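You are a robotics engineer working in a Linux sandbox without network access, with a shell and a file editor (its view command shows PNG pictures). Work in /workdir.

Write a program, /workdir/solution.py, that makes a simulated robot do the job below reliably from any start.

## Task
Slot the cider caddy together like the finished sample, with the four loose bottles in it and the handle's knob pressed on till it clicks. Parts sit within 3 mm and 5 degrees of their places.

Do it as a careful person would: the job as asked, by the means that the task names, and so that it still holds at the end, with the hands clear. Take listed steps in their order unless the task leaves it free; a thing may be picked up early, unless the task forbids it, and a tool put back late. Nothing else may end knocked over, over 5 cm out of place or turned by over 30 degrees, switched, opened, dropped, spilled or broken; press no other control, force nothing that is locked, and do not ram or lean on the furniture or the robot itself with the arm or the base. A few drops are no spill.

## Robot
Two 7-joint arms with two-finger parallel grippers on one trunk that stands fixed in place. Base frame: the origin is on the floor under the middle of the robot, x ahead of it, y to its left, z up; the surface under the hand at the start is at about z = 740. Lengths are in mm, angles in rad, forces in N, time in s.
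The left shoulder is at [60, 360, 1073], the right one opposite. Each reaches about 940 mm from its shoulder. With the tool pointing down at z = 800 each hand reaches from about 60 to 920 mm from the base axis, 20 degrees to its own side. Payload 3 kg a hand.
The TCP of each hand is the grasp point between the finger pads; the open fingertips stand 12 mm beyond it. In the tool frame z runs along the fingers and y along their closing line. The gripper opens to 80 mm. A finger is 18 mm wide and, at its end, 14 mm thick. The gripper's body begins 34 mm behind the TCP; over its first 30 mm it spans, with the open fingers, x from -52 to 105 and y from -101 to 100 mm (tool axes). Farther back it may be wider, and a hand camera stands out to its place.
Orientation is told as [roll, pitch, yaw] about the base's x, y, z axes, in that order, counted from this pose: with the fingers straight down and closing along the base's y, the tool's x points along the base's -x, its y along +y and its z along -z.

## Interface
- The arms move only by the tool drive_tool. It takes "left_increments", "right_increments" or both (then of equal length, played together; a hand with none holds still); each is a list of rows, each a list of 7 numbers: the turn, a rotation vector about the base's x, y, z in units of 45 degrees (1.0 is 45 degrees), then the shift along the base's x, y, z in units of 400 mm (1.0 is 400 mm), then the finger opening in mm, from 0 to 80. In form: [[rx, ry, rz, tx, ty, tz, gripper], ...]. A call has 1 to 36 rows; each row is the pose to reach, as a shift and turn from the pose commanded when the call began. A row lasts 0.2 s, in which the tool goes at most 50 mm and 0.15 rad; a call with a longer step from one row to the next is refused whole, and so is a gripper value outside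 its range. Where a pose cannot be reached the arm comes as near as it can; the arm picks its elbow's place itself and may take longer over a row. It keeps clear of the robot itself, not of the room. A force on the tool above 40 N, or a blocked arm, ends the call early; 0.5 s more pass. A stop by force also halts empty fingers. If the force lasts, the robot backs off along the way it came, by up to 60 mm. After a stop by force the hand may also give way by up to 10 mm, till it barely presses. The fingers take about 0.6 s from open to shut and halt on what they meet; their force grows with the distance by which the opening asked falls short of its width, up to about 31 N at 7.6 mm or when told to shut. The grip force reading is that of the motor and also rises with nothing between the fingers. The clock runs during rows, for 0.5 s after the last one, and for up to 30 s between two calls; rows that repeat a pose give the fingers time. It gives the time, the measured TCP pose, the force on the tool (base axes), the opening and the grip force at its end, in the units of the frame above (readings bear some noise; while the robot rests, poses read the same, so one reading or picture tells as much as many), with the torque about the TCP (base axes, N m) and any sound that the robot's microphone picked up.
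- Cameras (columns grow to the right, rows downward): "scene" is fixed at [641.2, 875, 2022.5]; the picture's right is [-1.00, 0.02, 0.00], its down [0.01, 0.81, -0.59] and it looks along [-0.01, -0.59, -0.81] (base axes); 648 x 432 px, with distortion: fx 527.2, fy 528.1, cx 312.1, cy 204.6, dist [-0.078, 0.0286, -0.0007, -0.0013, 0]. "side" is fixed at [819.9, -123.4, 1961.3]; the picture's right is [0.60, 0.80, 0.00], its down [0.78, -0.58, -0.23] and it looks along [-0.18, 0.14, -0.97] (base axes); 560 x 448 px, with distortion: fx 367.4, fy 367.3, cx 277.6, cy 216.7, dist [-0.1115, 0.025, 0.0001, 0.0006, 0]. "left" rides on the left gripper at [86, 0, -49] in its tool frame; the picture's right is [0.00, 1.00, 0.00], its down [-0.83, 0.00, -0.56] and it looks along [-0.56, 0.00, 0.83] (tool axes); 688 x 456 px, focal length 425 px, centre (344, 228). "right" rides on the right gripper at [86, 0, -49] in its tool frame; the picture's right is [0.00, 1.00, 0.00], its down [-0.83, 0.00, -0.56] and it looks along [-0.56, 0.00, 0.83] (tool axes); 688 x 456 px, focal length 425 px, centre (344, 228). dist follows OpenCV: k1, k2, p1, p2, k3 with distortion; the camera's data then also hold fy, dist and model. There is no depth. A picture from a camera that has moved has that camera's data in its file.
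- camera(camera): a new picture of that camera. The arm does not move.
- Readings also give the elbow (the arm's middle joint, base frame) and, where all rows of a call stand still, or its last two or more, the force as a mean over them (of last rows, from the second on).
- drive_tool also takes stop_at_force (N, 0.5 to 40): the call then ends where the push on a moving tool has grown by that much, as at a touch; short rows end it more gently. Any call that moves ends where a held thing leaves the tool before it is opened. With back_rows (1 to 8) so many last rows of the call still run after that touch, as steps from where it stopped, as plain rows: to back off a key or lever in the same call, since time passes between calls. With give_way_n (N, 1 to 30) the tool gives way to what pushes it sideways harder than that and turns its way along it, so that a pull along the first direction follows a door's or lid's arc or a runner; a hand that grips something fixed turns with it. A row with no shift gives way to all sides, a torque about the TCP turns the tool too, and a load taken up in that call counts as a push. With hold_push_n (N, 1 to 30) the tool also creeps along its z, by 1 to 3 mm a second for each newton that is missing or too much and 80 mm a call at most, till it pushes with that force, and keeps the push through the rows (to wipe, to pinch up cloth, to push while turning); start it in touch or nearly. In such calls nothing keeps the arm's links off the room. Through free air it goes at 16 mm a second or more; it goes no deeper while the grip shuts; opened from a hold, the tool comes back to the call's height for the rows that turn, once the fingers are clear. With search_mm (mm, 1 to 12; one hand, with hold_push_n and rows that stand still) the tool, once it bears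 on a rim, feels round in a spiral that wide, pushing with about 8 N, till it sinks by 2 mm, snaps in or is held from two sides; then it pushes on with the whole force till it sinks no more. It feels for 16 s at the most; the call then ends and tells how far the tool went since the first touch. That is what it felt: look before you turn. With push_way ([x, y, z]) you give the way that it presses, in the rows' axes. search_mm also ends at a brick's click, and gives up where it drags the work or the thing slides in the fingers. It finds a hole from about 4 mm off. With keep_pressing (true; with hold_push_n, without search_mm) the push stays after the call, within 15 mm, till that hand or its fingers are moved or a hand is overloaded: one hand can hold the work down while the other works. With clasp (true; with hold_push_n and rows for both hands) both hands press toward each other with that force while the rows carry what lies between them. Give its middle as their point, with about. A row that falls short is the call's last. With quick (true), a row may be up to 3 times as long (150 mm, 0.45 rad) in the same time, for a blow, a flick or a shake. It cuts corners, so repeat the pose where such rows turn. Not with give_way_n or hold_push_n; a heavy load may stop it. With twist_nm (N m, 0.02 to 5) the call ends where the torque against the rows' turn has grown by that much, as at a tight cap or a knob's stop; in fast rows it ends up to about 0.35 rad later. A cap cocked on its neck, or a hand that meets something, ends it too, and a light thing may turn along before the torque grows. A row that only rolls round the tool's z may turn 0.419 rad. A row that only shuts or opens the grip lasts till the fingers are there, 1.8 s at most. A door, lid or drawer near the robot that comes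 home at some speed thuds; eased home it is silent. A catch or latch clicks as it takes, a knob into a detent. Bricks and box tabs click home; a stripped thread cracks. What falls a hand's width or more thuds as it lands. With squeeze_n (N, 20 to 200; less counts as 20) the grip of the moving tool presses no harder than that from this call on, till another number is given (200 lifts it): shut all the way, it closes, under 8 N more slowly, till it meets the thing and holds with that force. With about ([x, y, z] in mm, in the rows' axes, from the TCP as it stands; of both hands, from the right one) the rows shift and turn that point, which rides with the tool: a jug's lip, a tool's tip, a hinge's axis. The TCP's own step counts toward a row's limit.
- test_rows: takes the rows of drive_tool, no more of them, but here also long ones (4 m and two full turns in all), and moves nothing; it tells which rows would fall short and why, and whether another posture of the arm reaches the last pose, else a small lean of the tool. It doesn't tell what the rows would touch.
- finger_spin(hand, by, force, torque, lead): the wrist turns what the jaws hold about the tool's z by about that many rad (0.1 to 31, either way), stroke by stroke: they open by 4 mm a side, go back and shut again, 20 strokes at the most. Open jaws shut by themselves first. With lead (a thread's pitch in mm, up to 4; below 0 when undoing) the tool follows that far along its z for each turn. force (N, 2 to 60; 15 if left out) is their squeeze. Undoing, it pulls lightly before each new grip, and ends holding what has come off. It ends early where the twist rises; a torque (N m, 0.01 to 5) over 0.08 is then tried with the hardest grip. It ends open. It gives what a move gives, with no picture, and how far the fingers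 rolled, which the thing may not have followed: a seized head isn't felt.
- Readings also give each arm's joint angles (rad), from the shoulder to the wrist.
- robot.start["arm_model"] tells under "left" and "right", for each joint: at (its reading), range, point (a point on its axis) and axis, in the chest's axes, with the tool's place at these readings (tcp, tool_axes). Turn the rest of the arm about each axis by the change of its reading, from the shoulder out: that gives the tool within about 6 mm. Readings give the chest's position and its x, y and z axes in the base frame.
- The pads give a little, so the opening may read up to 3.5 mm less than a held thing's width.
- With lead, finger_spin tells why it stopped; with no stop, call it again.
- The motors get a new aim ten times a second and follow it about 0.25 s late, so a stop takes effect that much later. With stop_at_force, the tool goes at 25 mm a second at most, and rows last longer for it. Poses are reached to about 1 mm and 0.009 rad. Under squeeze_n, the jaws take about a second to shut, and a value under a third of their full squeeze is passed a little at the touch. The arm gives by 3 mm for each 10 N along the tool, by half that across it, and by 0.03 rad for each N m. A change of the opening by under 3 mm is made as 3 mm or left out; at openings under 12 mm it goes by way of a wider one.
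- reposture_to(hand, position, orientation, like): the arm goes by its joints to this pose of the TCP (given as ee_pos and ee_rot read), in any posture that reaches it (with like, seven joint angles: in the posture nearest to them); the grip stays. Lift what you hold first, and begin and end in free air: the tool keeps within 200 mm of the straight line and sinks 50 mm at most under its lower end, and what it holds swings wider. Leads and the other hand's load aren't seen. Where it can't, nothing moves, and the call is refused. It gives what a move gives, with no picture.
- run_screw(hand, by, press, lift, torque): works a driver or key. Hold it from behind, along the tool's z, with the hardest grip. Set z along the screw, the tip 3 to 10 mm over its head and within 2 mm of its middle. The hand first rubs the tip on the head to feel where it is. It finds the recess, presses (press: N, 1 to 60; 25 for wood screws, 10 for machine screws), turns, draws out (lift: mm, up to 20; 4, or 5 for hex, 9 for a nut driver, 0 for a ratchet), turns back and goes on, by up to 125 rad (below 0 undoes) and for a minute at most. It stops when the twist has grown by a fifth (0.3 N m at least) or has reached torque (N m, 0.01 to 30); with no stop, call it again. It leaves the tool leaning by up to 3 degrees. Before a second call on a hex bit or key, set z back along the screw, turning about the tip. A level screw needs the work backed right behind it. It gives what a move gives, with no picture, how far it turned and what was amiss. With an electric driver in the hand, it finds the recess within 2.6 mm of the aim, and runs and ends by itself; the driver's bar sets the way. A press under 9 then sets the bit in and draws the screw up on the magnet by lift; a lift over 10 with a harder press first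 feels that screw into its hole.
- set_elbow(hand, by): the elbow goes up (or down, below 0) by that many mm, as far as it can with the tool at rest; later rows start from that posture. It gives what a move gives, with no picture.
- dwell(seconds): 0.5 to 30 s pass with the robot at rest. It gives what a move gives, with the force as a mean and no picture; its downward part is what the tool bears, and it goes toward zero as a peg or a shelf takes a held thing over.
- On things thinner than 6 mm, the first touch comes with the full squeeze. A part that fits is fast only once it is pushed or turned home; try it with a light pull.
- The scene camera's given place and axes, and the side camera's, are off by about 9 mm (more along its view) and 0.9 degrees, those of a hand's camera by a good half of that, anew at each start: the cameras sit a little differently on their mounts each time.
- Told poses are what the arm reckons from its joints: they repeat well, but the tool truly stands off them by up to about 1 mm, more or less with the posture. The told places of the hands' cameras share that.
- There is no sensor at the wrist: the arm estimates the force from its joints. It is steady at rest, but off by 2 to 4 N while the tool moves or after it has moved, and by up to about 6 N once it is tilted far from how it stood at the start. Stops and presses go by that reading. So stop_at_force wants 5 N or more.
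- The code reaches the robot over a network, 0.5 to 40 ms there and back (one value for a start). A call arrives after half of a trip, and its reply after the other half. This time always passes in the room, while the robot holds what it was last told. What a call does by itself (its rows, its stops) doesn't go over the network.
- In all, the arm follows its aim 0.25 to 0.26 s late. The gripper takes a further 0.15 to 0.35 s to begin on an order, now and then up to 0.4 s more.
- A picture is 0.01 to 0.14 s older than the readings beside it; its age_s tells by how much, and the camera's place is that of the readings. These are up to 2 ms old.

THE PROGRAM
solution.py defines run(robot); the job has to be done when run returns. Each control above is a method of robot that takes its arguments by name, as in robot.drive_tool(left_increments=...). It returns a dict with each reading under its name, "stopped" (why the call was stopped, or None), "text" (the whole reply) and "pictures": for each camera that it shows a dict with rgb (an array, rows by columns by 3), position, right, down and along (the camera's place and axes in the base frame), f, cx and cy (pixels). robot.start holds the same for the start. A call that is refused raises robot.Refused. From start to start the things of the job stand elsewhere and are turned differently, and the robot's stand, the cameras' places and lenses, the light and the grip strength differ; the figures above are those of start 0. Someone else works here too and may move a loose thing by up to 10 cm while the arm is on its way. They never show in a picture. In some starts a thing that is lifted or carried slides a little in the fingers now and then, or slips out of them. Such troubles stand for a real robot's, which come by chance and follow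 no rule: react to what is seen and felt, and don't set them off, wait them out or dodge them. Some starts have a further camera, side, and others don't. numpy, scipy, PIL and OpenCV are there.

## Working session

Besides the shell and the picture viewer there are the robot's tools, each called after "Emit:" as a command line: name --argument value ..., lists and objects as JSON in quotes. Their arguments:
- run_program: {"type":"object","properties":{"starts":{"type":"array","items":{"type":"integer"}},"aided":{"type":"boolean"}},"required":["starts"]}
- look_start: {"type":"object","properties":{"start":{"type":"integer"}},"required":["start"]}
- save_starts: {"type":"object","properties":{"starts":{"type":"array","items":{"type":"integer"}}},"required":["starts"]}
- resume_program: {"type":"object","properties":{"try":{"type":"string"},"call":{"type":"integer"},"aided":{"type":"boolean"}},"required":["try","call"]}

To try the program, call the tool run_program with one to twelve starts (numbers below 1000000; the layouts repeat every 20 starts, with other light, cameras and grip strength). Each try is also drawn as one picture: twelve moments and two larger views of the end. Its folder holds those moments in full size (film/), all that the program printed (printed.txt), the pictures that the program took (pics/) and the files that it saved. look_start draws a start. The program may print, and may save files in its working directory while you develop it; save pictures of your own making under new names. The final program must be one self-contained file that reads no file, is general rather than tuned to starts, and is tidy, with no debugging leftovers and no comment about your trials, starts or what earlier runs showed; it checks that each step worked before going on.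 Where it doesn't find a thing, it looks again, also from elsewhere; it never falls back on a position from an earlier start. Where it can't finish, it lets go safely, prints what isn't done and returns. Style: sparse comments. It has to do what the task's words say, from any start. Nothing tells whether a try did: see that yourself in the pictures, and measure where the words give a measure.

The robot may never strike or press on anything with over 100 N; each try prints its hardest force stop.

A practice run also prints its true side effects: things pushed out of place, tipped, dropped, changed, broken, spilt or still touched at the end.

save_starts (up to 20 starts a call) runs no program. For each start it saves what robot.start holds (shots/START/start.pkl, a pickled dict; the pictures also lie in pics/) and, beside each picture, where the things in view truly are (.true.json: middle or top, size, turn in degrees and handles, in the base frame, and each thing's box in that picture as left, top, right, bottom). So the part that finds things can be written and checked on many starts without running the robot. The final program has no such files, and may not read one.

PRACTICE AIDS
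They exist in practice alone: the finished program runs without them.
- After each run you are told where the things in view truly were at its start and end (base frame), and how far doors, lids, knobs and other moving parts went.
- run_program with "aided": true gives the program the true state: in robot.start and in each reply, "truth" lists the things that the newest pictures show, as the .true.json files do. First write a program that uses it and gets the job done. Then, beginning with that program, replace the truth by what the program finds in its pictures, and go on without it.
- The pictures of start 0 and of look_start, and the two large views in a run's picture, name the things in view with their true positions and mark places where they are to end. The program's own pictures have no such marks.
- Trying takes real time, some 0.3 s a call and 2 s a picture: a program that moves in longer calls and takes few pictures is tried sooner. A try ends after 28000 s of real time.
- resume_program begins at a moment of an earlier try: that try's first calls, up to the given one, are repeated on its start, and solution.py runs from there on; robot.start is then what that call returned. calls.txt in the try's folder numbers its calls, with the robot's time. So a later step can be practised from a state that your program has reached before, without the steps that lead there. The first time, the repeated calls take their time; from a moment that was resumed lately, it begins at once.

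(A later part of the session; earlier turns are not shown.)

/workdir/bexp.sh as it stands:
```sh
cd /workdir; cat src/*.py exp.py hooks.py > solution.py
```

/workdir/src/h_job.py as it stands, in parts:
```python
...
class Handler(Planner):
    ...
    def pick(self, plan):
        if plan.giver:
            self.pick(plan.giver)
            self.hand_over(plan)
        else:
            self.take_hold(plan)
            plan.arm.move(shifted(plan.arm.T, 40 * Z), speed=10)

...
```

View /tmp/sheet100.png

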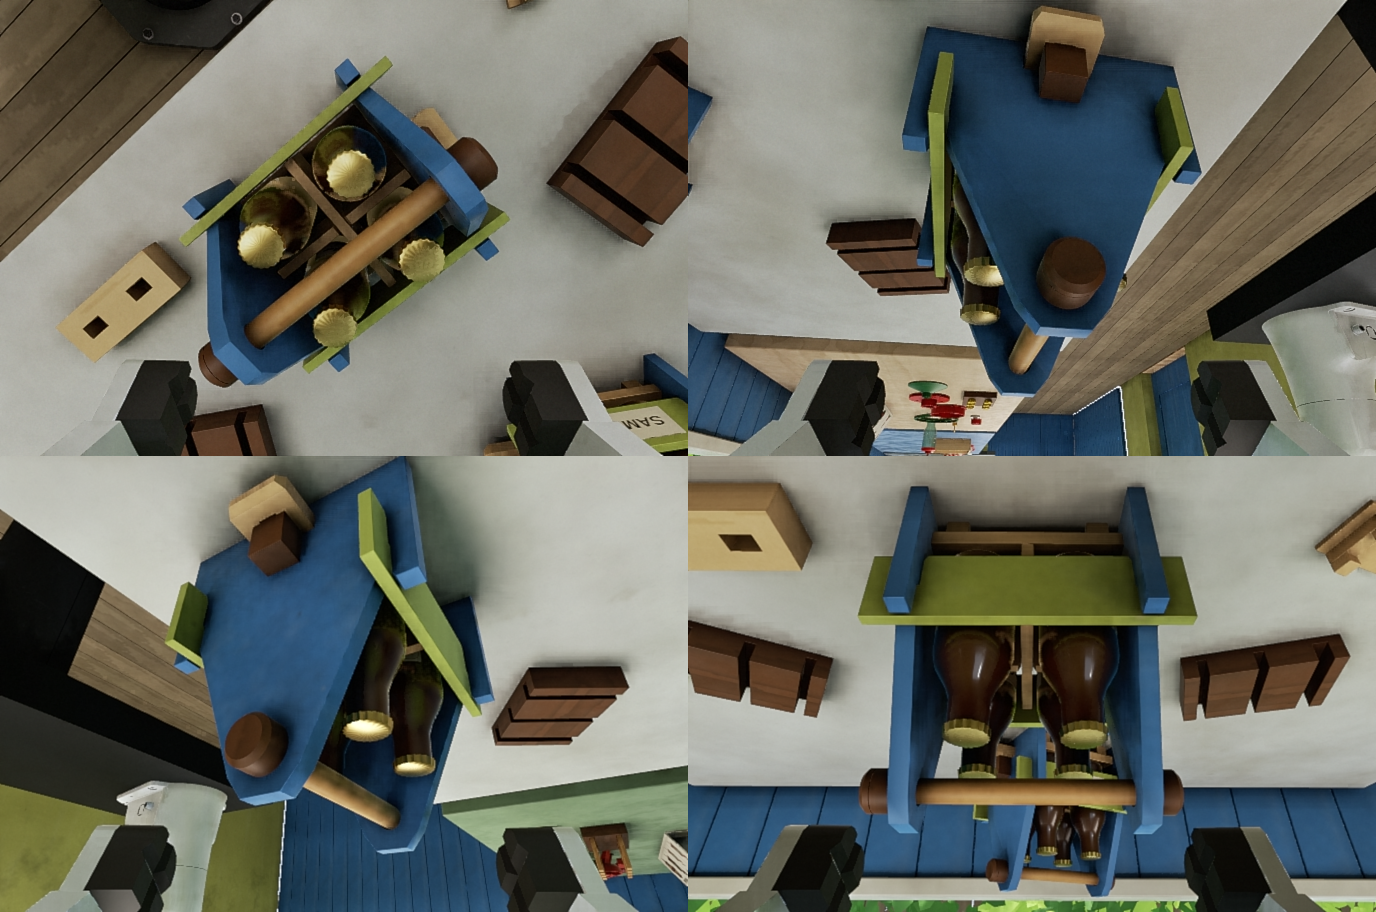

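View /tmp/sheet103.png

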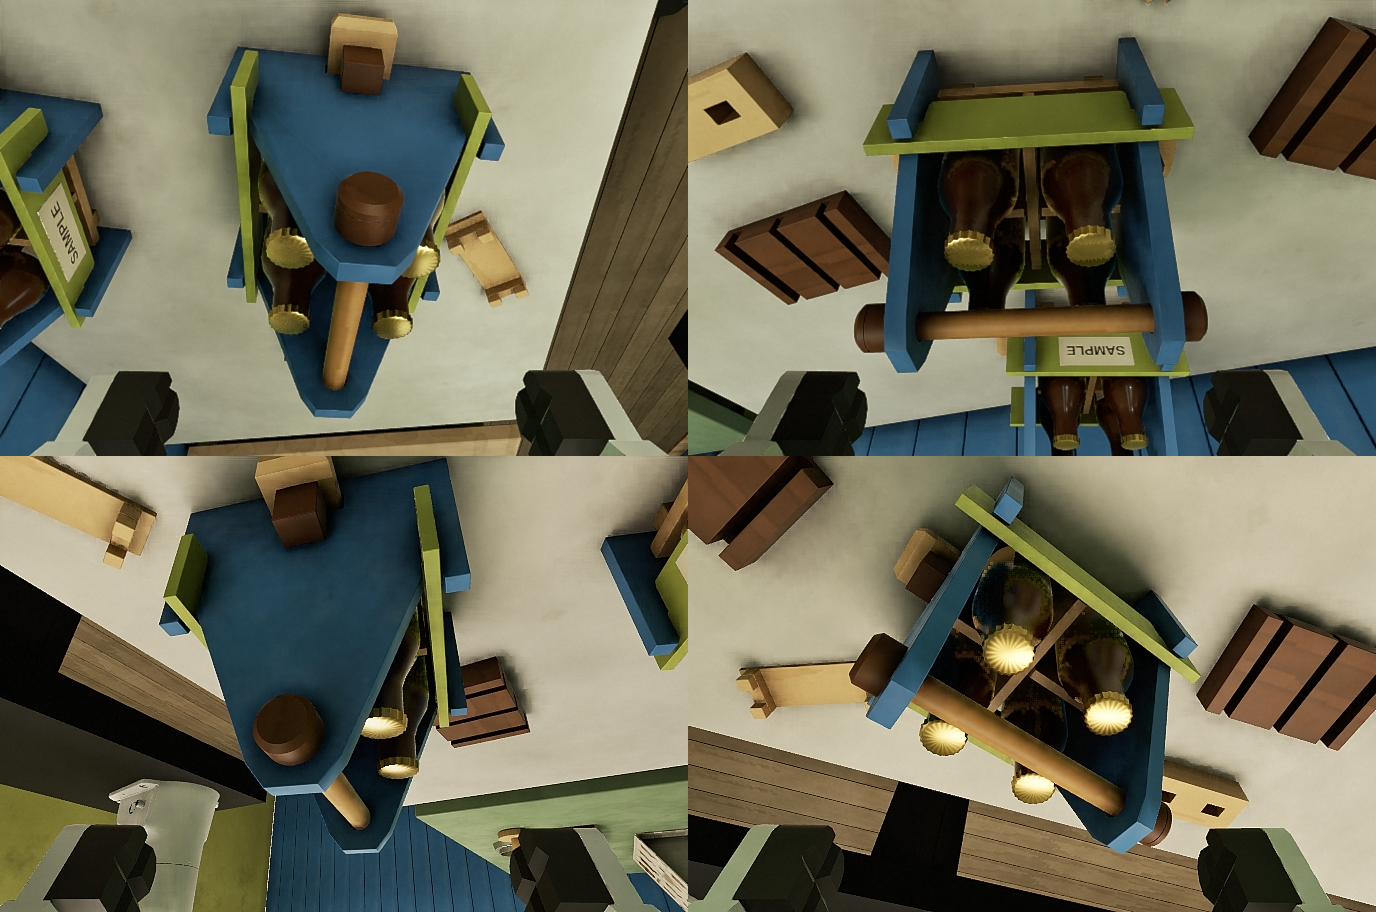

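```bash
cd /workdir && head -c 1500 runs/027_start103/calls.txt; echo; grep -n -i -E "slip|stop|thud|heard|left the" runs/027_start103/calls.txt | head -20; ls runs/027_start103/pics | grep png | sort -n | tr '\n' ' '
```

```text
1 1.4 s drive_tool
2 3.1 s drive_tool
3 3.2 s test_rows
4 6.3 s drive_tool
5 6.4 s test_rows
6 8.8 s drive_tool
7 8.8 s camera
8 8.9 s test_rows
9 12.2 s drive_tool
10 12.2 s camera
11 12.4 s test_rows
12 15.3 s drive_tool
13 15.3 s camera
14 15.4 s test_rows
15 18.8 s drive_tool
16 18.8 s camera
17 18.9 s test_rows
18 21.7 s drive_tool
19 21.7 s camera
20 21.8 s test_rows
21 24.1 s drive_tool
22 24.1 s camera
23 24.3 s test_rows
24 26.4 s drive_tool
25 26.4 s camera
26 26.5 s test_rows
27 30.6 s drive_tool
28 30.6 s camera
29 30.8 s test_rows
30 34.3 s drive_tool
31 34.3 s camera
32 34.5 s test_rows
33 39.2 s drive_tool
34 40.7 s drive_tool
35 40.9 s test_rows
36 43.4 s drive_tool
37 43.4 s camera
38 43.5 s test_rows
39 46.8 s drive_tool
40 46.9 s camera
41 47.0 s test_rows
42 49.9 s drive_tool
43 49.9 s camera
44 50.1 s test_rows
45 53.4 s drive_tool
46 53.4 s camera
47 53.6 s test_rows
48 56.3 s drive_tool
49 56.3 s camera
50 56.4 s test_rows
51 58.8 s drive_tool
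52 58.8 s camera
53 58.9 s test_rows
54 61.2 s drive_tool
55 61.2 s camera
56 61.4 s test_rows
57 65.5 s drive_tool
58 65.5 s camera
59 65.7 s test_rows
60 69.2 s drive_tool
61 69.2 s camera
62 69.4 s test_rows
63 74.1 s drive_tool
64 75.6 s drive_tool
65 105.5 s test_rows
66 111.0 s drive_tool
67 111.0 s camera
68 111.4 s test_rows
69 117.3 s drive_tool
70 117.3 s camera
71 117.7 s test_rows
72 123.0 s drive_tool
73 123.0 s camera
74 123.3 s test_rows
75 127.9 s drive_tool
76 131.4 s drive_tool
77 137.5 s repostu
000_left.png 000_right.png 000_scene.png 000_side.png 008_left.png 012_left.png 015_left.png 019_left.png 022_left.png 026_left.png 029_left.png 033_left.png 036_left.png 043_right.png 047_right.png 050_right.png 054_right.png 057_right.png 061_right.png 064_right.png 068_right.png 071_right.png 079_left.png 084_left.png 087_left.png 096_right.png 101_right.png 105_right.png 114_left.png 116_left.png 130_left.png 131_right.png 138_left.png 139_right.png 146_right.png 148_right.png 157_right.png 160_right.png 166_left.png 169_left.png 176_right.png 180_right.png 187_left.png 189_left.png 201_left.png 202_right.png 209_left.png 210_right.png 216_left.png 218_left.png 230_left.png 231_right.png 234_left.png 235_right.png 238_left.png 239_right.png 242_left.png 243_right.png 249_right.png 251_right.png 261_right.png 262_left.png 267_right.png 268_left.png 273_right.png 274_left.png 277_right.png 278_left.png 285_left.png 287_left.png 298_left.png 299_right.png 303_left.png 304_right.png 309_left.png 310_right.png 313_left.png 314_right.png 319_right.png 321_right.png 331_right.png 332_left.png 337_right.png 338_left.png 347_right.png 348_left.png 351_right.png 352_left.png 357_left.png 359_left.png 370_left.png 371_right.png 376_left.png 377_right.png 383_left.png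 385_left.png 394_left.png 395_right.png 400_left.png 401_right.png 407_left.png 408_right.png 411_left.png 412_right.png 417_right.png 419_right.png 428_right.png 429_left.png 434_right.png 435_left.png 439_right.png 440_left.png 443_right.png 444_left.png 448_right.png 450_right.png 461_right.png 462_left.png 467_right.png 468_left.png 474_right.png 475_left.png 478_right.png 479_left.png 485_left.png 487_left.png 497_left.png 498_right.png 503_left.png 504_right.png 507_left.png 508_right.png 511_left.png 512_right.png 517_left.png 519_left.png 532_left.png 533_right.png 538_left.png 539_right.png 542_left.png 543_right.png 546_left.png 547_right.png 553_left.png 555_left.png 565_left.png 566_right.png 569_left.png 570_right.png 573_left.png 574_right.png 577_left.png 578_right.png 584_right.png 586_right.png 597_right.png 598_left.png 603_right.png 604_left.png 610_right.png 611_left.png 614_right.png 615_left.png 620_right.png 622_right.png 633_right.png 634_left.png 639_right.png 640_left.png 646_right.png 647_left.png 650_right.png 651_left.png 656_right.png 659_right.png 665_left.png 668_left.png 671_left.png 679_left.png 682_left.png 688_right.png 691_right.png 696_left.png 699_left.png 704_left.png 708_left.png 713_right.png 716_right.png 722_left.png 725_left.png 728_left.png 730_left.png 742_left.png 743_right.png 748_left.png 749_right.png 754_left.png 755_right.png 762_left.png 763_right.png 770_left.png 771_right.png 778_left.png 779_right.png 787_left.png 788_right.png 795_left.png 796_right.png 803_left.png 804_right.png 811_left.png 812_right.png 820_left.png 821_right.png 828_left.png 829_right.png 834_left.png 835_right.png 842_left.png 843_right.png 850_left.png 851_right.png 857_left.png 858_right.png 865_left.png 866_right.png 870_left.png 871_right.png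 878_left.png 879_right.png 884_left.png 885_right.png 892_left.png 893_right.png 901_left.png 902_right.png 909_left.png 910_right.png 917_left.png 918_right.png 922_left.png 923_right.png 930_left.png 931_right.png 937_left.png 938_right.png 946_left.png 947_right.png 956_left.png 957_right.png 964_left.png 965_right.png 973_left.png 975_left.png 986_left.png 987_right.png 990_left.png 991_right.png 995_left.png 996_right.png 1004_left.png 1005_right.png 1012_left.png 1013_right.png 1020_left.png 1021_right.png 1027_right.png 1029_right.png 1041_right.png 1042_left.png 1046_right.png 1047_left.png 1054_right.png 1055_left.png 1060_right.png 1061_left.png 1084_right.png 1085_left.png 1094_right.png 1095_left.png 1100_right.png 1103_right.png 1108_left.png 1111_left.png 
```

```bash
cd /workdir && cat > pick.py <<'EOF'
# pick.py run start cols scale n1 n2 ... : chosen pictures in one sheet
import sys,glob
from PIL import Image,ImageDraw
d='/workdir/runs/%03d_start%s/pics/'%(int(sys.argv[1]),sys.argv[2])
c,s=int(sys.argv[3]),float(sys.argv[4])
fs=[glob.glob(d+'%03d_*.png'%int(n))[0] for n in sys.argv[5:]]
W,H=int(688*s),int(456*s)
im=Image.new('RGB',(W*c,H*((len(fs)+c-1)//c)))
for i,f in enumerate(fs):
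    im.paste(Image.open(f).convert('RGB').resize((W,H),Image.LANCZOS),(i%c*W,i//c*H));ImageDraw.Draw(im).text((i%c*W+3,i//c*H+3),f.split('/')[-1],fill='red')
im.save('/tmp/pick.png')
EOF
python3 pick.py 27 103 4 0.55 668 671 679 682 688 691 696 699 704 708 713 716 722 725 728 730 742 743 748 749
```

```text
(no output)
```

View /tmp/pick.png

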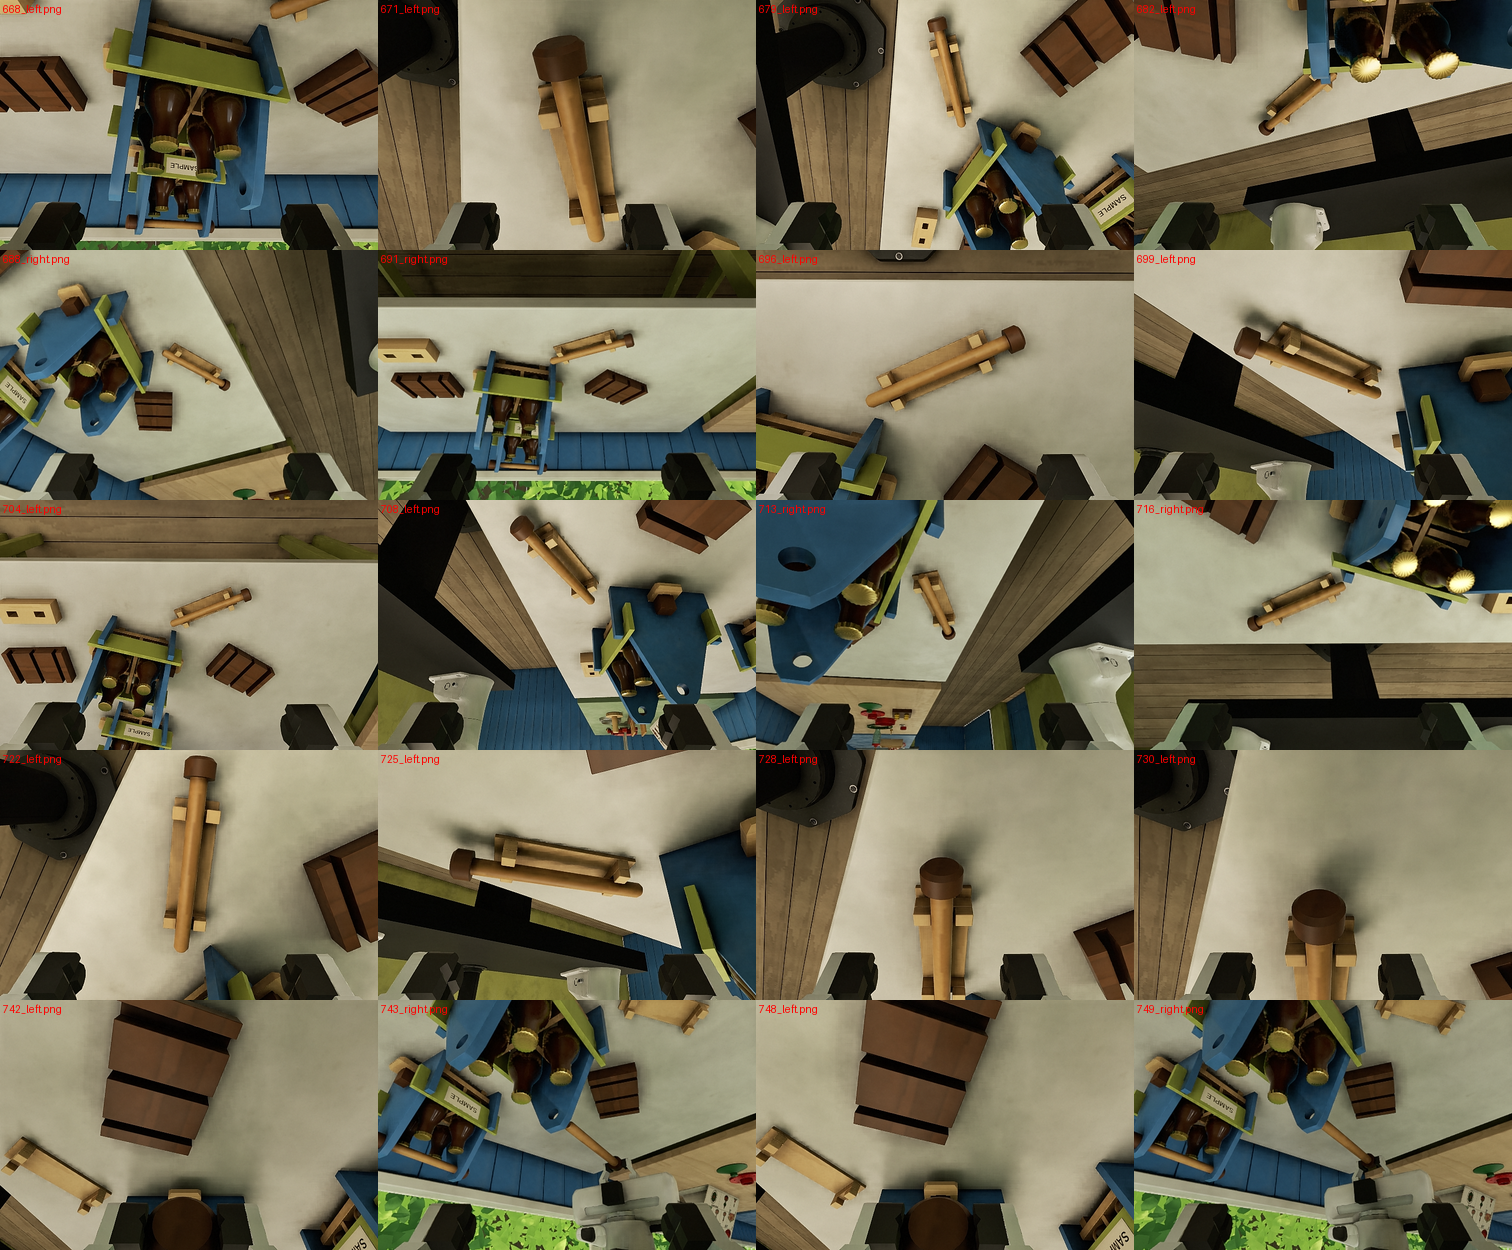

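```bash
cd /workdir && python3 pick.py 27 103 4 0.55 79 84 87 96 101 105 114 116 130 131 138 139 146 148 157 160 166 169 176 180 187 189 201 202 && cp /tmp/pick.png /tmp/pick1.png && python3 pick.py 27 103 4 0.55 755 763 771 779 788 796 804 812 821 829 835 843 851 858 866 871 879 885 893 902 910 918 923 931 938 947 957 965
```

```text
(no output)
```

View /tmp/pick1.png

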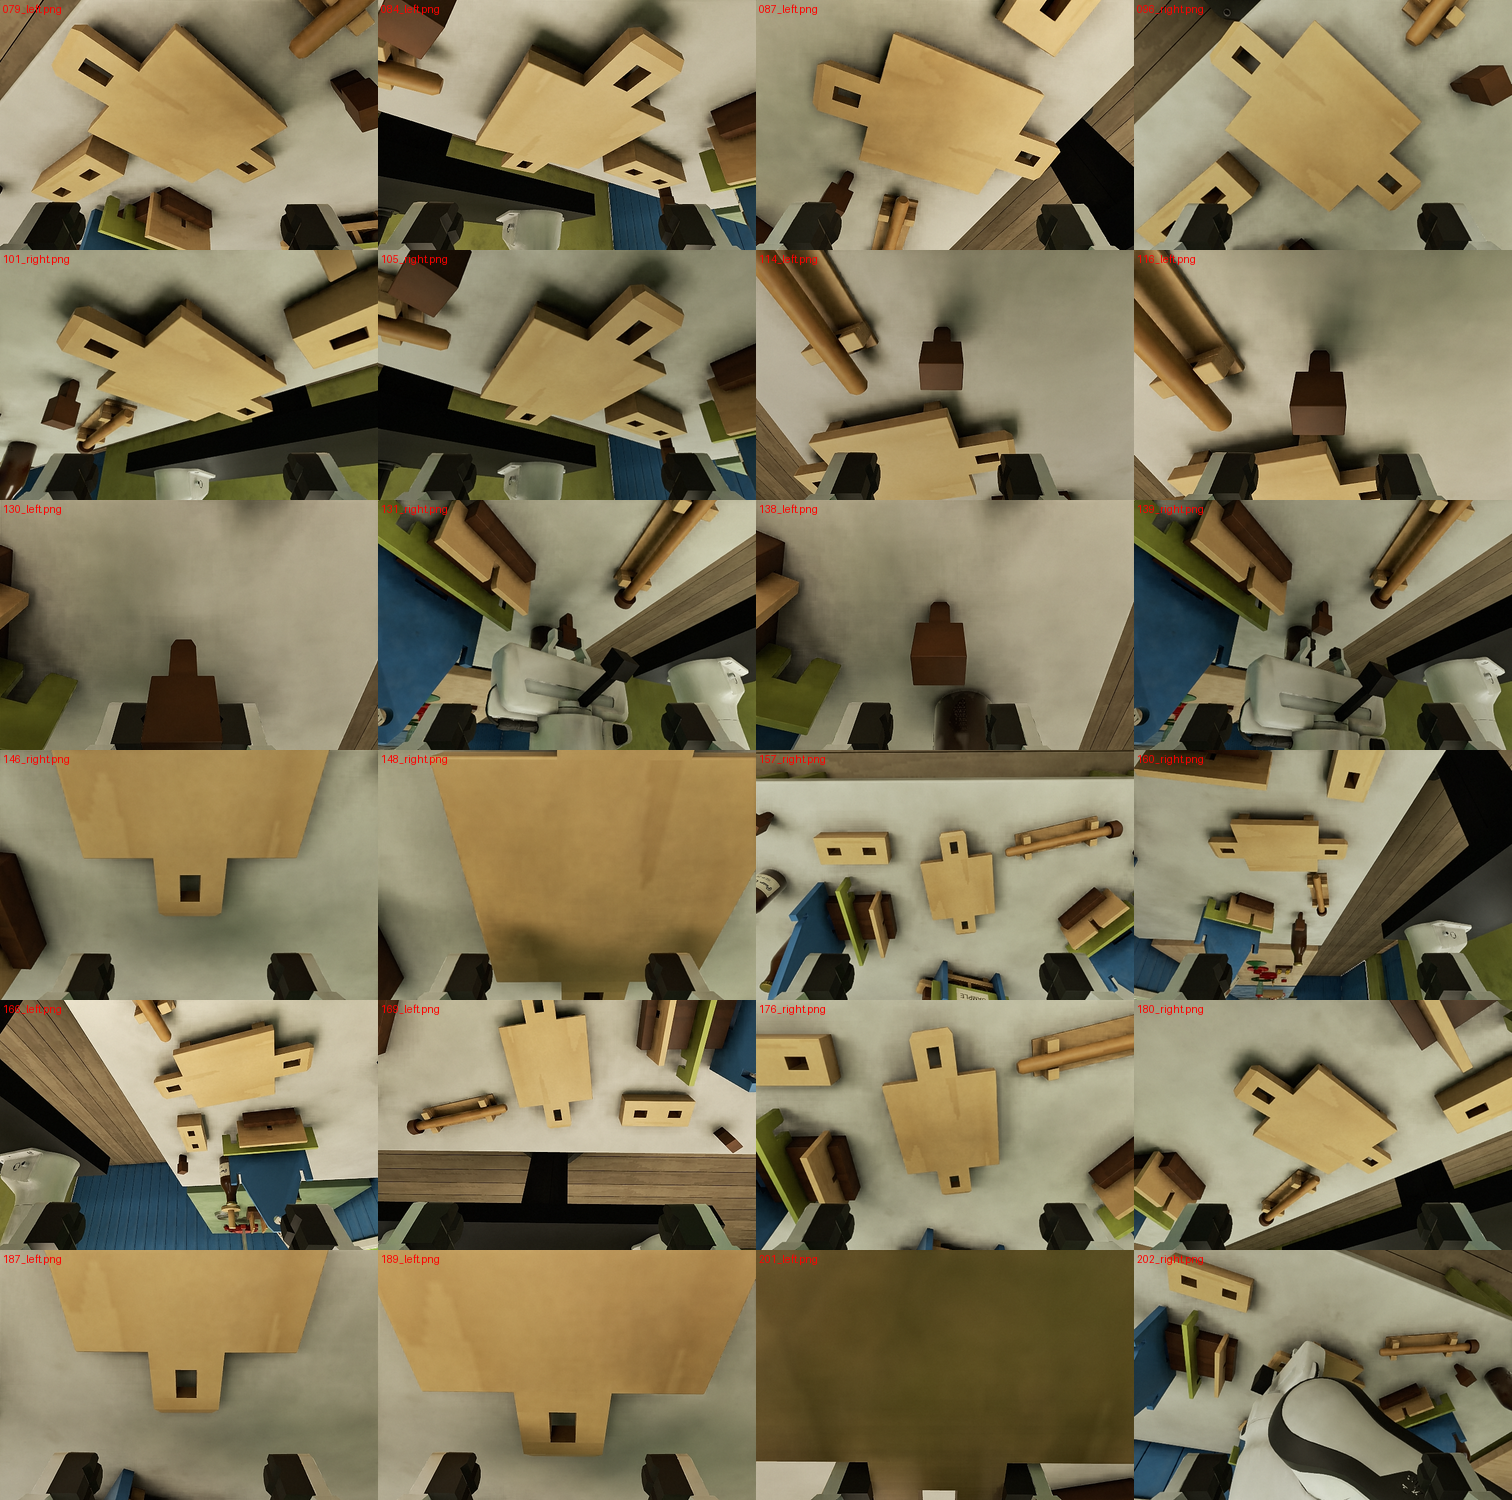

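View /tmp/pick.png

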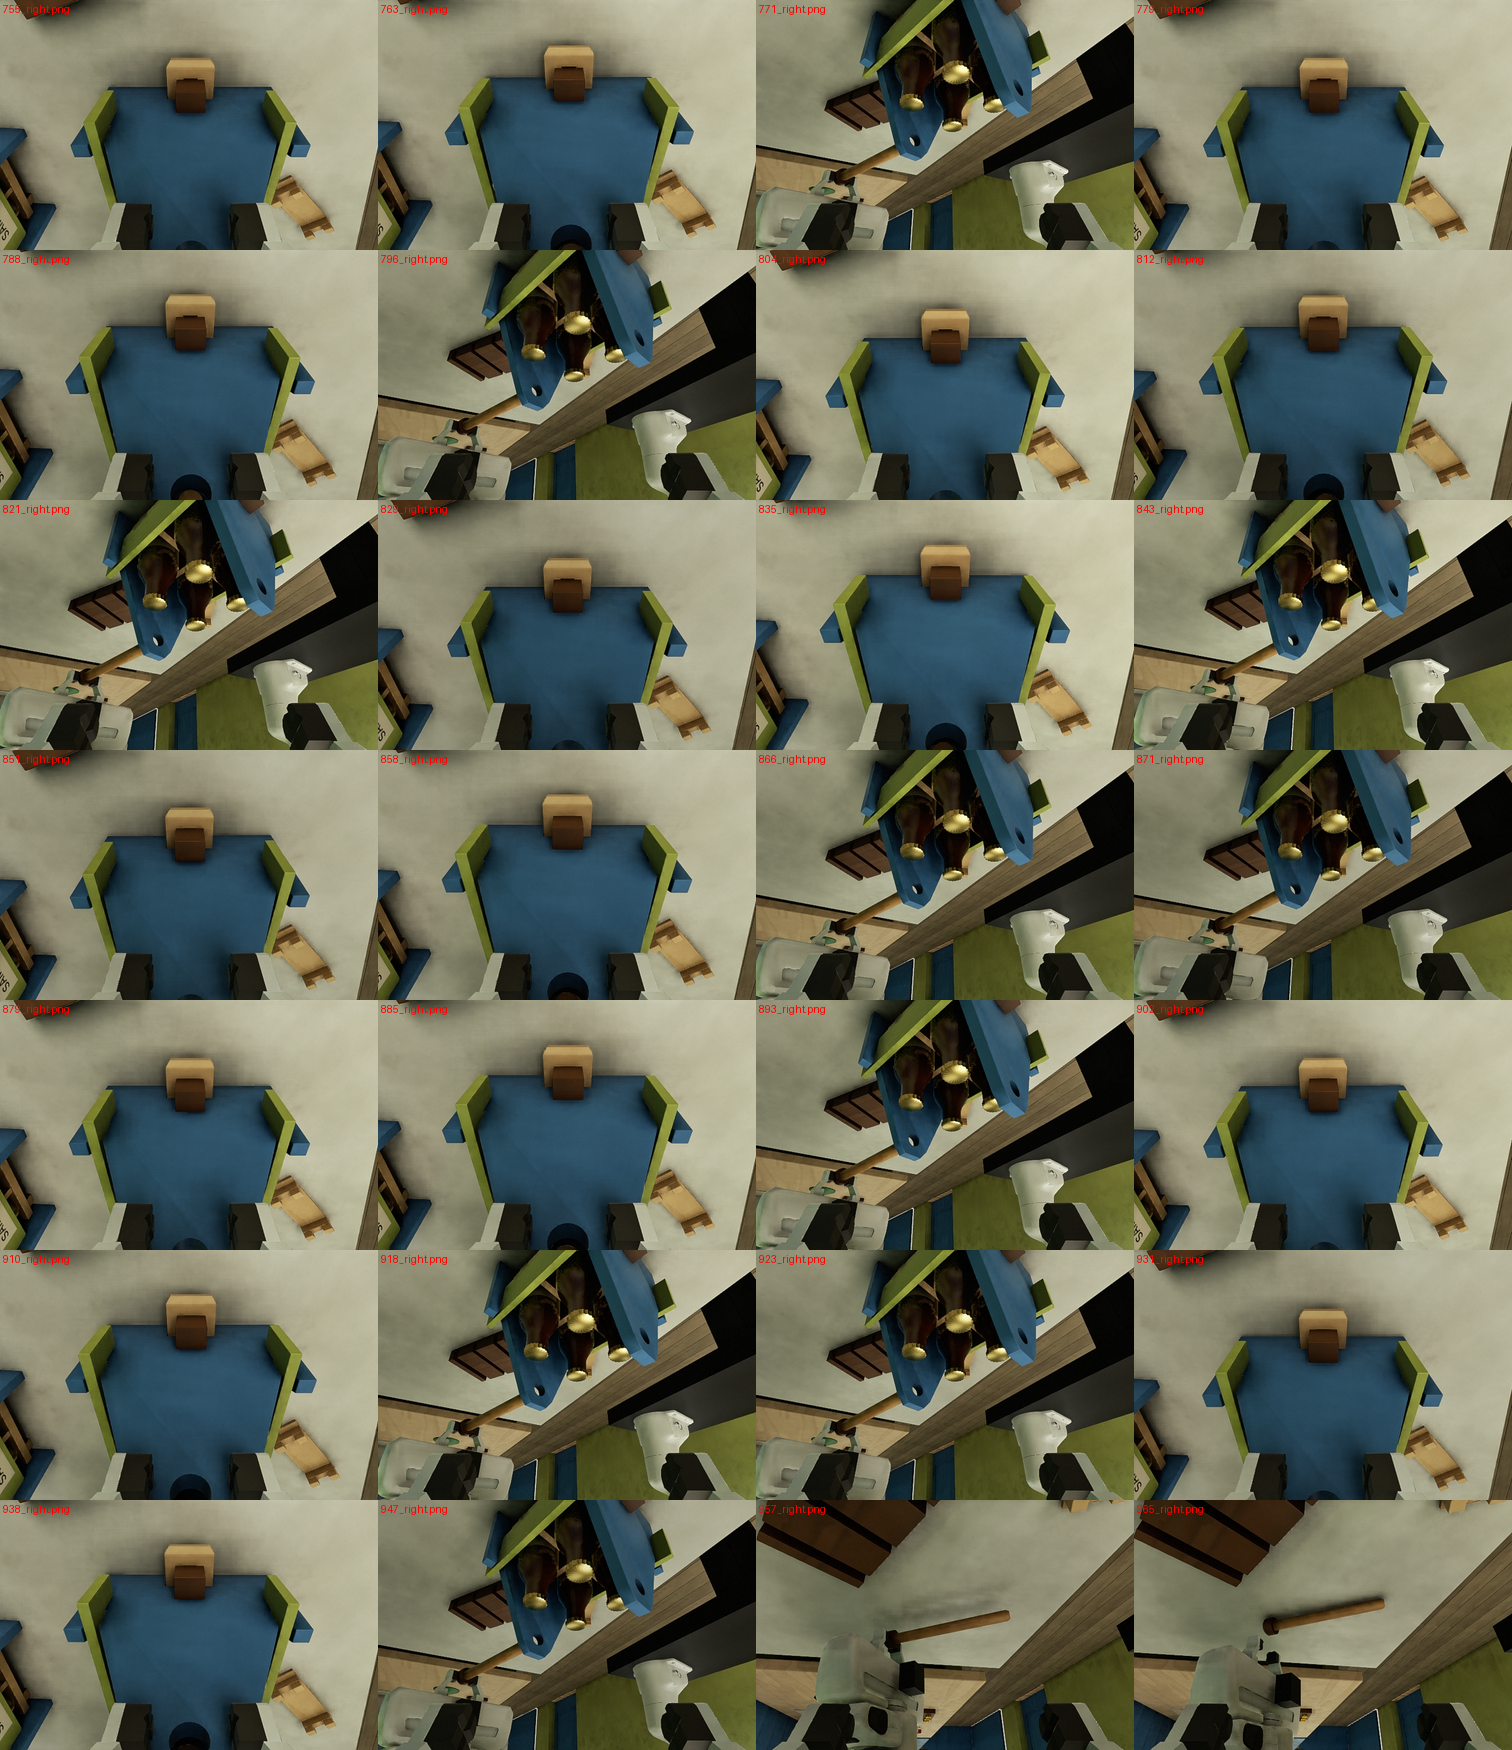

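```bash
cd /workdir && cp solution.py final_027.py && cp -r src src_027 && cat exp.py && sh bexp.sh && wc -l solution.py
```

```text
INJECT={}
2745 solution.py
```

Emit:
run_program --starts '[103]' --aided true

```text
start 103: the program ran to its end; ended at 1212 s after 741 calls; force stops 0; side effects: none; picture: runs/028_start103/film.png
truly, at the start (base frame, mm): caddy floor middle [514.0, -80.0, 754.0], turned 8.0 degrees; caddy divider middle [647.0, 211.0, 778.0], turned -33.0 degrees; caddy divider middle [659.0, -211.0, 778.0], turned 2.0 degrees; caddy end middle [707.0, 303.0, 849.0], turned -33.0 degrees; locking peg middle [574.0, 51.0, 766.0], turned -7.0 degrees; caddy rail middle [677.0, 257.0, 773.0], turned -33.0 degrees; caddy end middle [663.0, -321.0, 849.0], turned 2.0 degrees; locking peg middle [449.0, -380.0, 766.0], turned -131.0 degrees; caddy rail middle [661.0, -266.0, 773.0], turned 2.0 degrees; pear cider bottle middle [744.0, 450.0, 806.0], turned 153.0 degrees; pear cider bottle middle [509.0, 380.0, 806.0], turned 147.0 degrees; pear cider bottle middle [727.0, -406.0, 806.0], turned -161.0 degrees; pear cider bottle middle [573.0, -420.0, 806.0], turned -114.0 degrees; caddy handle middle [485.0, 117.0, 764.0], turned 14.0 degrees; handle knob middle [666.0, -517.0, 751.0], turned 42.0 degrees; key holder middle [500.0, -240.0, 755.0], turned -90.0 degrees
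truly, at the end (base frame, mm): caddy floor middle [622.0, -9.0, 754.0], turned 74.0 degrees; caddy divider middle [621.0, -9.0, 798.0], turned -107.0 degrees; caddy divider middle [621.0, -8.0, 798.0], turned -17.0 degrees; caddy end middle [643.0, 60.0, 841.0], turned -16.0 degrees; locking peg middle [646.0, 76.0, 770.0], turned -16.0 degrees; caddy rail middle [689.0, -29.0, 815.0], turned -107.0 degrees; caddy end middle [601.0, -78.0, 841.0], turned -16.0 degrees; caddy rail middle [556.0, 10.0, 815.0], turned 73.0 degrees; pear cider bottle middle [598.0, 33.0, 834.0], turned 33.0 degrees; pear cider bottle middle [666.0, 14.0, 834.0], turned 41.0 degrees; pear cider bottle middle [579.0, -31.0, 834.0], turned -73.0 degrees; pear cider bottle middle [645.0, -52.0, 834.0], turned -51.0 degrees; caddy handle middle [623.0, -8.0, 919.0], turned -16.0 degrees; handle knob middle [598.0, -94.0, 919.0], turned 164.0 degrees
The knob clicked home.
```

```bash
cd /workdir && grep -n -E "survey|fill|shift|slide|spot|grip|TROUBLE|placed|caught|inspect" runs/028_start103/notes.txt | cut -c1-200 | head -120
```

```text
1:survey floor 0.91
2:survey sample 0.92
3:survey rack 0.93
4:survey rack 0.89
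5:survey peg holder 0.95
6:survey handle 0.9
7:survey bottle 0.87
8:survey bottle 0.88
9:survey bottle 0.88
10:survey bottle 0.78
11:survey peg 0.98
12:survey peg 0.94
13:survey knob 0.95
18:shift peg [516. 280. 740.] [0. 0. 1.] left 3.0179791930980815
19:spot peg [ 1. 92.] [ 0.36  0.09  0.04  0.01 -0.   -0.  ]
20:spot peg [ 1. 92.] [-0.11  0.16  0.34  0.    0.    0.  ]
21:grip peg 25.3 [ 0.11 -0.28 -0.38 -0.   -0.   -0.  ]
23:spot peg [  0.98 190.  ] [-0.15 -0.1  -0.08  0.01  0.   -0.01]
25:spot floor [  0.79 142.  ] [-0.1  -0.34 -0.27 -0.   -0.01  0.  ]
26:spot floor [  0.8 135. ] [0.01 0.06 0.39 0.   0.   0.  ]
27:grip floor 43.9 [-0.3   0.07 -0.51  0.01 -0.01  0.  ]
29:spot floor [  0.88 396.  ] [ 0.29 -0.38 -0.05 -0.   -0.   -0.  ]
32:fill lower divider left 3.4 [21.  0. 53.] [ 0.  0. -1.]
33:spot lower divider [ 1. 82.] [ 0.25 -0.02 -0.07 -0.    0.    0.  ]
34:spot lower divider [ 0.99 79.  ] [ 0.12  0.1  -0.04  0.    0.   -0.  ]
35:grip lower divider 8.1 [-0.52 -0.66 -0.49 -0.   -0.   -0.  ]
44:placed lower divider [0.21 0.31] [-0.01 -0.24  0.08 -0.09  0.11 -0.28]
46:fill upper divider right 3.8 [42.  0. 53.] [ 0.  0. -1.]
47:spot upper divider [ 1. 64.] [-0.59 -0.15 -0.15 -0.    0.    0.  ]
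48:spot upper divider [ 1. 68.] [ 0.81 -0.13 -0.06 -0.    0.   -0.  ]
49:grip upper divider 8.1 [-0.05 -0.64  0.03  0.    0.    0.  ]
58:placed upper divider [1.04 0.29] [ 0.91 -0.3  -0.05 -0.01  0.16 -0.24]
60:fill end left 0.5 [  0.   0. 198.] [ 0.  0. -1.]
61:spot end [ 0.99 87.  ] [-0.19 -0.7  -0.17 -0.   -0.   -0.  ]
62:spot end [ 0.99 90.  ] [ 0.17 -0.03 -0.24 -0.   -0.   -0.  ]
63:grip end 11.7 [-0.26 -0.24 -0.34  0.   -0.   -0.  ]
72:placed end [0.74 0.08] [-0.82 -0.2  -0.02 -0.06  0.05  0.02]
74:fill end right 0.6 [  0.   0. 198.] [ 0.  0. -1.]
75:spot end [ 1. 92.] [-0.2   0.21 -0.17  0.   -0.   -0.  ]
76:spot end [ 1. 98.] [ 0.25 -0.39 -0.05 -0.   -0.   -0.  ]
77:grip end 11.7 [ 0.1  -0.04  0.18  0.    0.    0.  ]
86:placed end [0.91 0.03] [ 0.64  0.69 -0.12  0.02 -0.02 -0.02]
88:shift peg [492. 520. 740.] [0. 0. 1.] left 2.0098283213554544
89:spot peg [ 1. 72.] [ 0.27  0.72  0.04  0.01 -0.    0.  ]
90:spot peg [ 1. 44.] [-0.2   0.38  0.41 -0.   -0.   -0.  ]
91:grip peg 25.3 [ 0.19  0.16 -0.22  0.   -0.   -0.  ]
93:spot peg [  0.99 189.  ] [ 0.36  0.04  0.27  0.   -0.    0.  ]
95:fill peg left 4.5 [ 0.    9.43 47.06] [-0.   -0.86 -0.52]
96:spot peg [ 1. 92.] [-0.14 -0.31 -0.17 -0.01  0.    0.  ]
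97:spot peg [ 1. 92.] [-0.02 -0.05 -0.3   0.   -0.   -0.  ]
98:grip peg 25.3 [-0.09  0.04 -0.5   0.    0.    0.  ]
99:  raise the right camera cannot get a view of the peg ['work_on', 'serve', 'fill', 'watch_seat', 'send_watcher', 'approach']
108:placed peg [0.54 0.22] [ 0.41  0.26 -0.03 -0.02  0.12  0.19]
110:fill peg right 7.7 [ 0.    9.43 47.06] [-0.   -0.86 -0.52]
111:spot peg [ 1. 92.] [ 0.94  0.58  0.01 -0.   -0.   -0.01]
112:spot peg [ 1. 92.] [-0.23 -0.07 -0.43 -0.    0.   -0.  ]
113:grip peg 25.3 [ 0.06  0.28 -0.02 -0.    0.   -0.  ]
114:  raise the left camera cannot get a view of the peg ['work_on', 'serve', 'fill', 'watch_seat', 'send_watcher', 'approach']
125:placed peg [0.27 0.16] [ 0.19 -0.14 -0.02  0.03  0.07  0.14]
127:fill rail right 2.1 [-36.96   0.    45.86] [-0.26  0.   -0.97]
128:spot rail [  1. 106.] [-0.64 -0.5  -0.11 -0.   -0.   -0.  ]
129:spot rail [ 1. 76.] [ 0.09  0.45 -0.   -0.   -0.    0.  ]
130:grip rail 7.6 [-0.17 -0.11  0.78  0.    0.    0.  ]
139:placed rail [0.86 0.56] [ 0.82 -0.27 -0.15  0.03 -0.04 -0.56]
141:fill rail left 2.8 [-19.   0.  48.] [ 0.  0. -1.]
142:spot rail [  1. 140.] [-0.37 -0.29  0.    0.   -0.    0.  ]
143:spot rail [  0.99 116.  ] [-2.7   0.21  0.12  0.    0.   -0.  ]
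144:grip rail 7.4 [-0.71 -0.14  0.31 -0.   -0.    0.  ]
155:placed rail [0.34 0.84] [ 0.37 -0.09  0.02  0.12 -0.13 -0.82]
157:fill bottle left 1.0 [  0.   0. 126.] [ 0.  0. -1.]
158:spot bottle [  0.77 137.  ] [ 0.01  0.33 -0.08  0.    0.   -0.01]
159:spot bottle [  0.67 137.  ] [-0.24  0.3  -0.12  0.   -0.    0.02]
160:grip bottle 26.2 [-0.3  -0.35 -0.12 -0.   -0.01  0.  ]
168:placed bottle [0.58 0.01] [-0.55  0.12 -0.14 -0.01  0.01  0.  ]
170:fill bottle left 1.3 [  1.04   0.   125.86] [-0.26  0.   -0.97]
171:spot bottle [  0.77 109.  ] [ 1.03  0.29  0.01  0.   -0.01 -0.  ]
172:spot bottle [  0.64 119.  ] [-1.36  0.21  0.15 -0.    0.01  0.02]
173:grip bottle 26.2 [ 0.29  0.03  0.3   0.    0.   -0.  ]
181:placed bottle [1.24 0.02] [-0.71 -0.99  0.    0.02 -0.   -0.  ]
183:fill bottle right 0.9 [  0.   0. 126.] [ 0.  0. -1.]
184:spot bottle [  0.68 135.  ] [-1.06 -0.43 -0.02  0.    0.   -0.01]
185:spot bottle [  0.7 138. ] [-0.16 -0.84 -0.05 -0.01  0.    0.01]
186:grip bottle 26.0 [ 0.33  0.72  0.29 -0.   -0.    0.  ]
194:placed bottle [0.55 0.04] [ 0.5   0.03 -0.17  0.03  0.02  0.  ]
196:fill bottle right 0.8 [  0.   0. 126.] [ 0.  0. -1.]
197:spot bottle [  0.71 140.  ] [-0.71 -0.26 -0.03 -0.    0.   -0.02]
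198:spot bottle [  0.71 138.  ] [-0.05  0.02  0.05 -0.    0.   -0.02]
199:grip bottle 26.0 [ 0.05  0.2  -0.05 -0.    0.01  0.01]
207:placed bottle [1.02 0.01] [ 0.29  0.99 -0.11  0.01 -0.01 -0.  ]
210:inspect lower divider 0.7/0.4 upper divider 1.3/0.4 end 0.7/0.2 end 1.1/0.2 peg 1.1/0.3 peg 0.8/0.4 rail 0.4/0.7 rail 0.4/0.8 bottle 1.4/0.0 bottle 1.5/0.1 bottle 1.2/0.1 bottle 1.0/0.0
211:fill handle left 2.1 [-4.   0.   3.2] [ 1.  0. -0.]
212:spot handle [  0.95 152.  ] [-0.55  0.1  -0.73 -0.    0.   -0.  ]
213:spot handle [ 0.88 95.  ] [-0.03 -0.23 -0.31 -0.   -0.   -0.  ]
214:grip handle 26.7 [-0.35  0.44  0.42 -0.   -0.    0.  ]
227:placed handle [0.14 0.45] [ 0.   -0.7   0.09 -0.44 -0.07  0.02]
229:fill knob right 3.5 [ 0.  0. 17.] [ 0.  0. -1.]
230:spot knob [ 1. 50.] [-0.18  0.13 -0.06 -0.   -0.01  0.  ]
231:spot knob [ 1. 54.] [ 0.12 -0.21  0.05 -0.   -0.    0.01]
232:grip knob 27.1 [ 0.35  0.09 -0.09  0.    0.   -0.01]
266:placed knob [0.4  0.54] [ 0.14 -0.41  0.2  -0.39 -0.38  0.02]
269:inspect lower divider 0.7/0.4 upper divider 1.3/0.4 end 0.9/0.1 end 0.4/0.1 peg 1.0/0.5 peg 0.9/0.5 rail 0.7/0.4 rail 0.7/0.5 bottle 1.1/0.0 bottle 1.2/0.1 bottle 1.0/0.1 bottle 0.9/0.0 handle 0.9
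```

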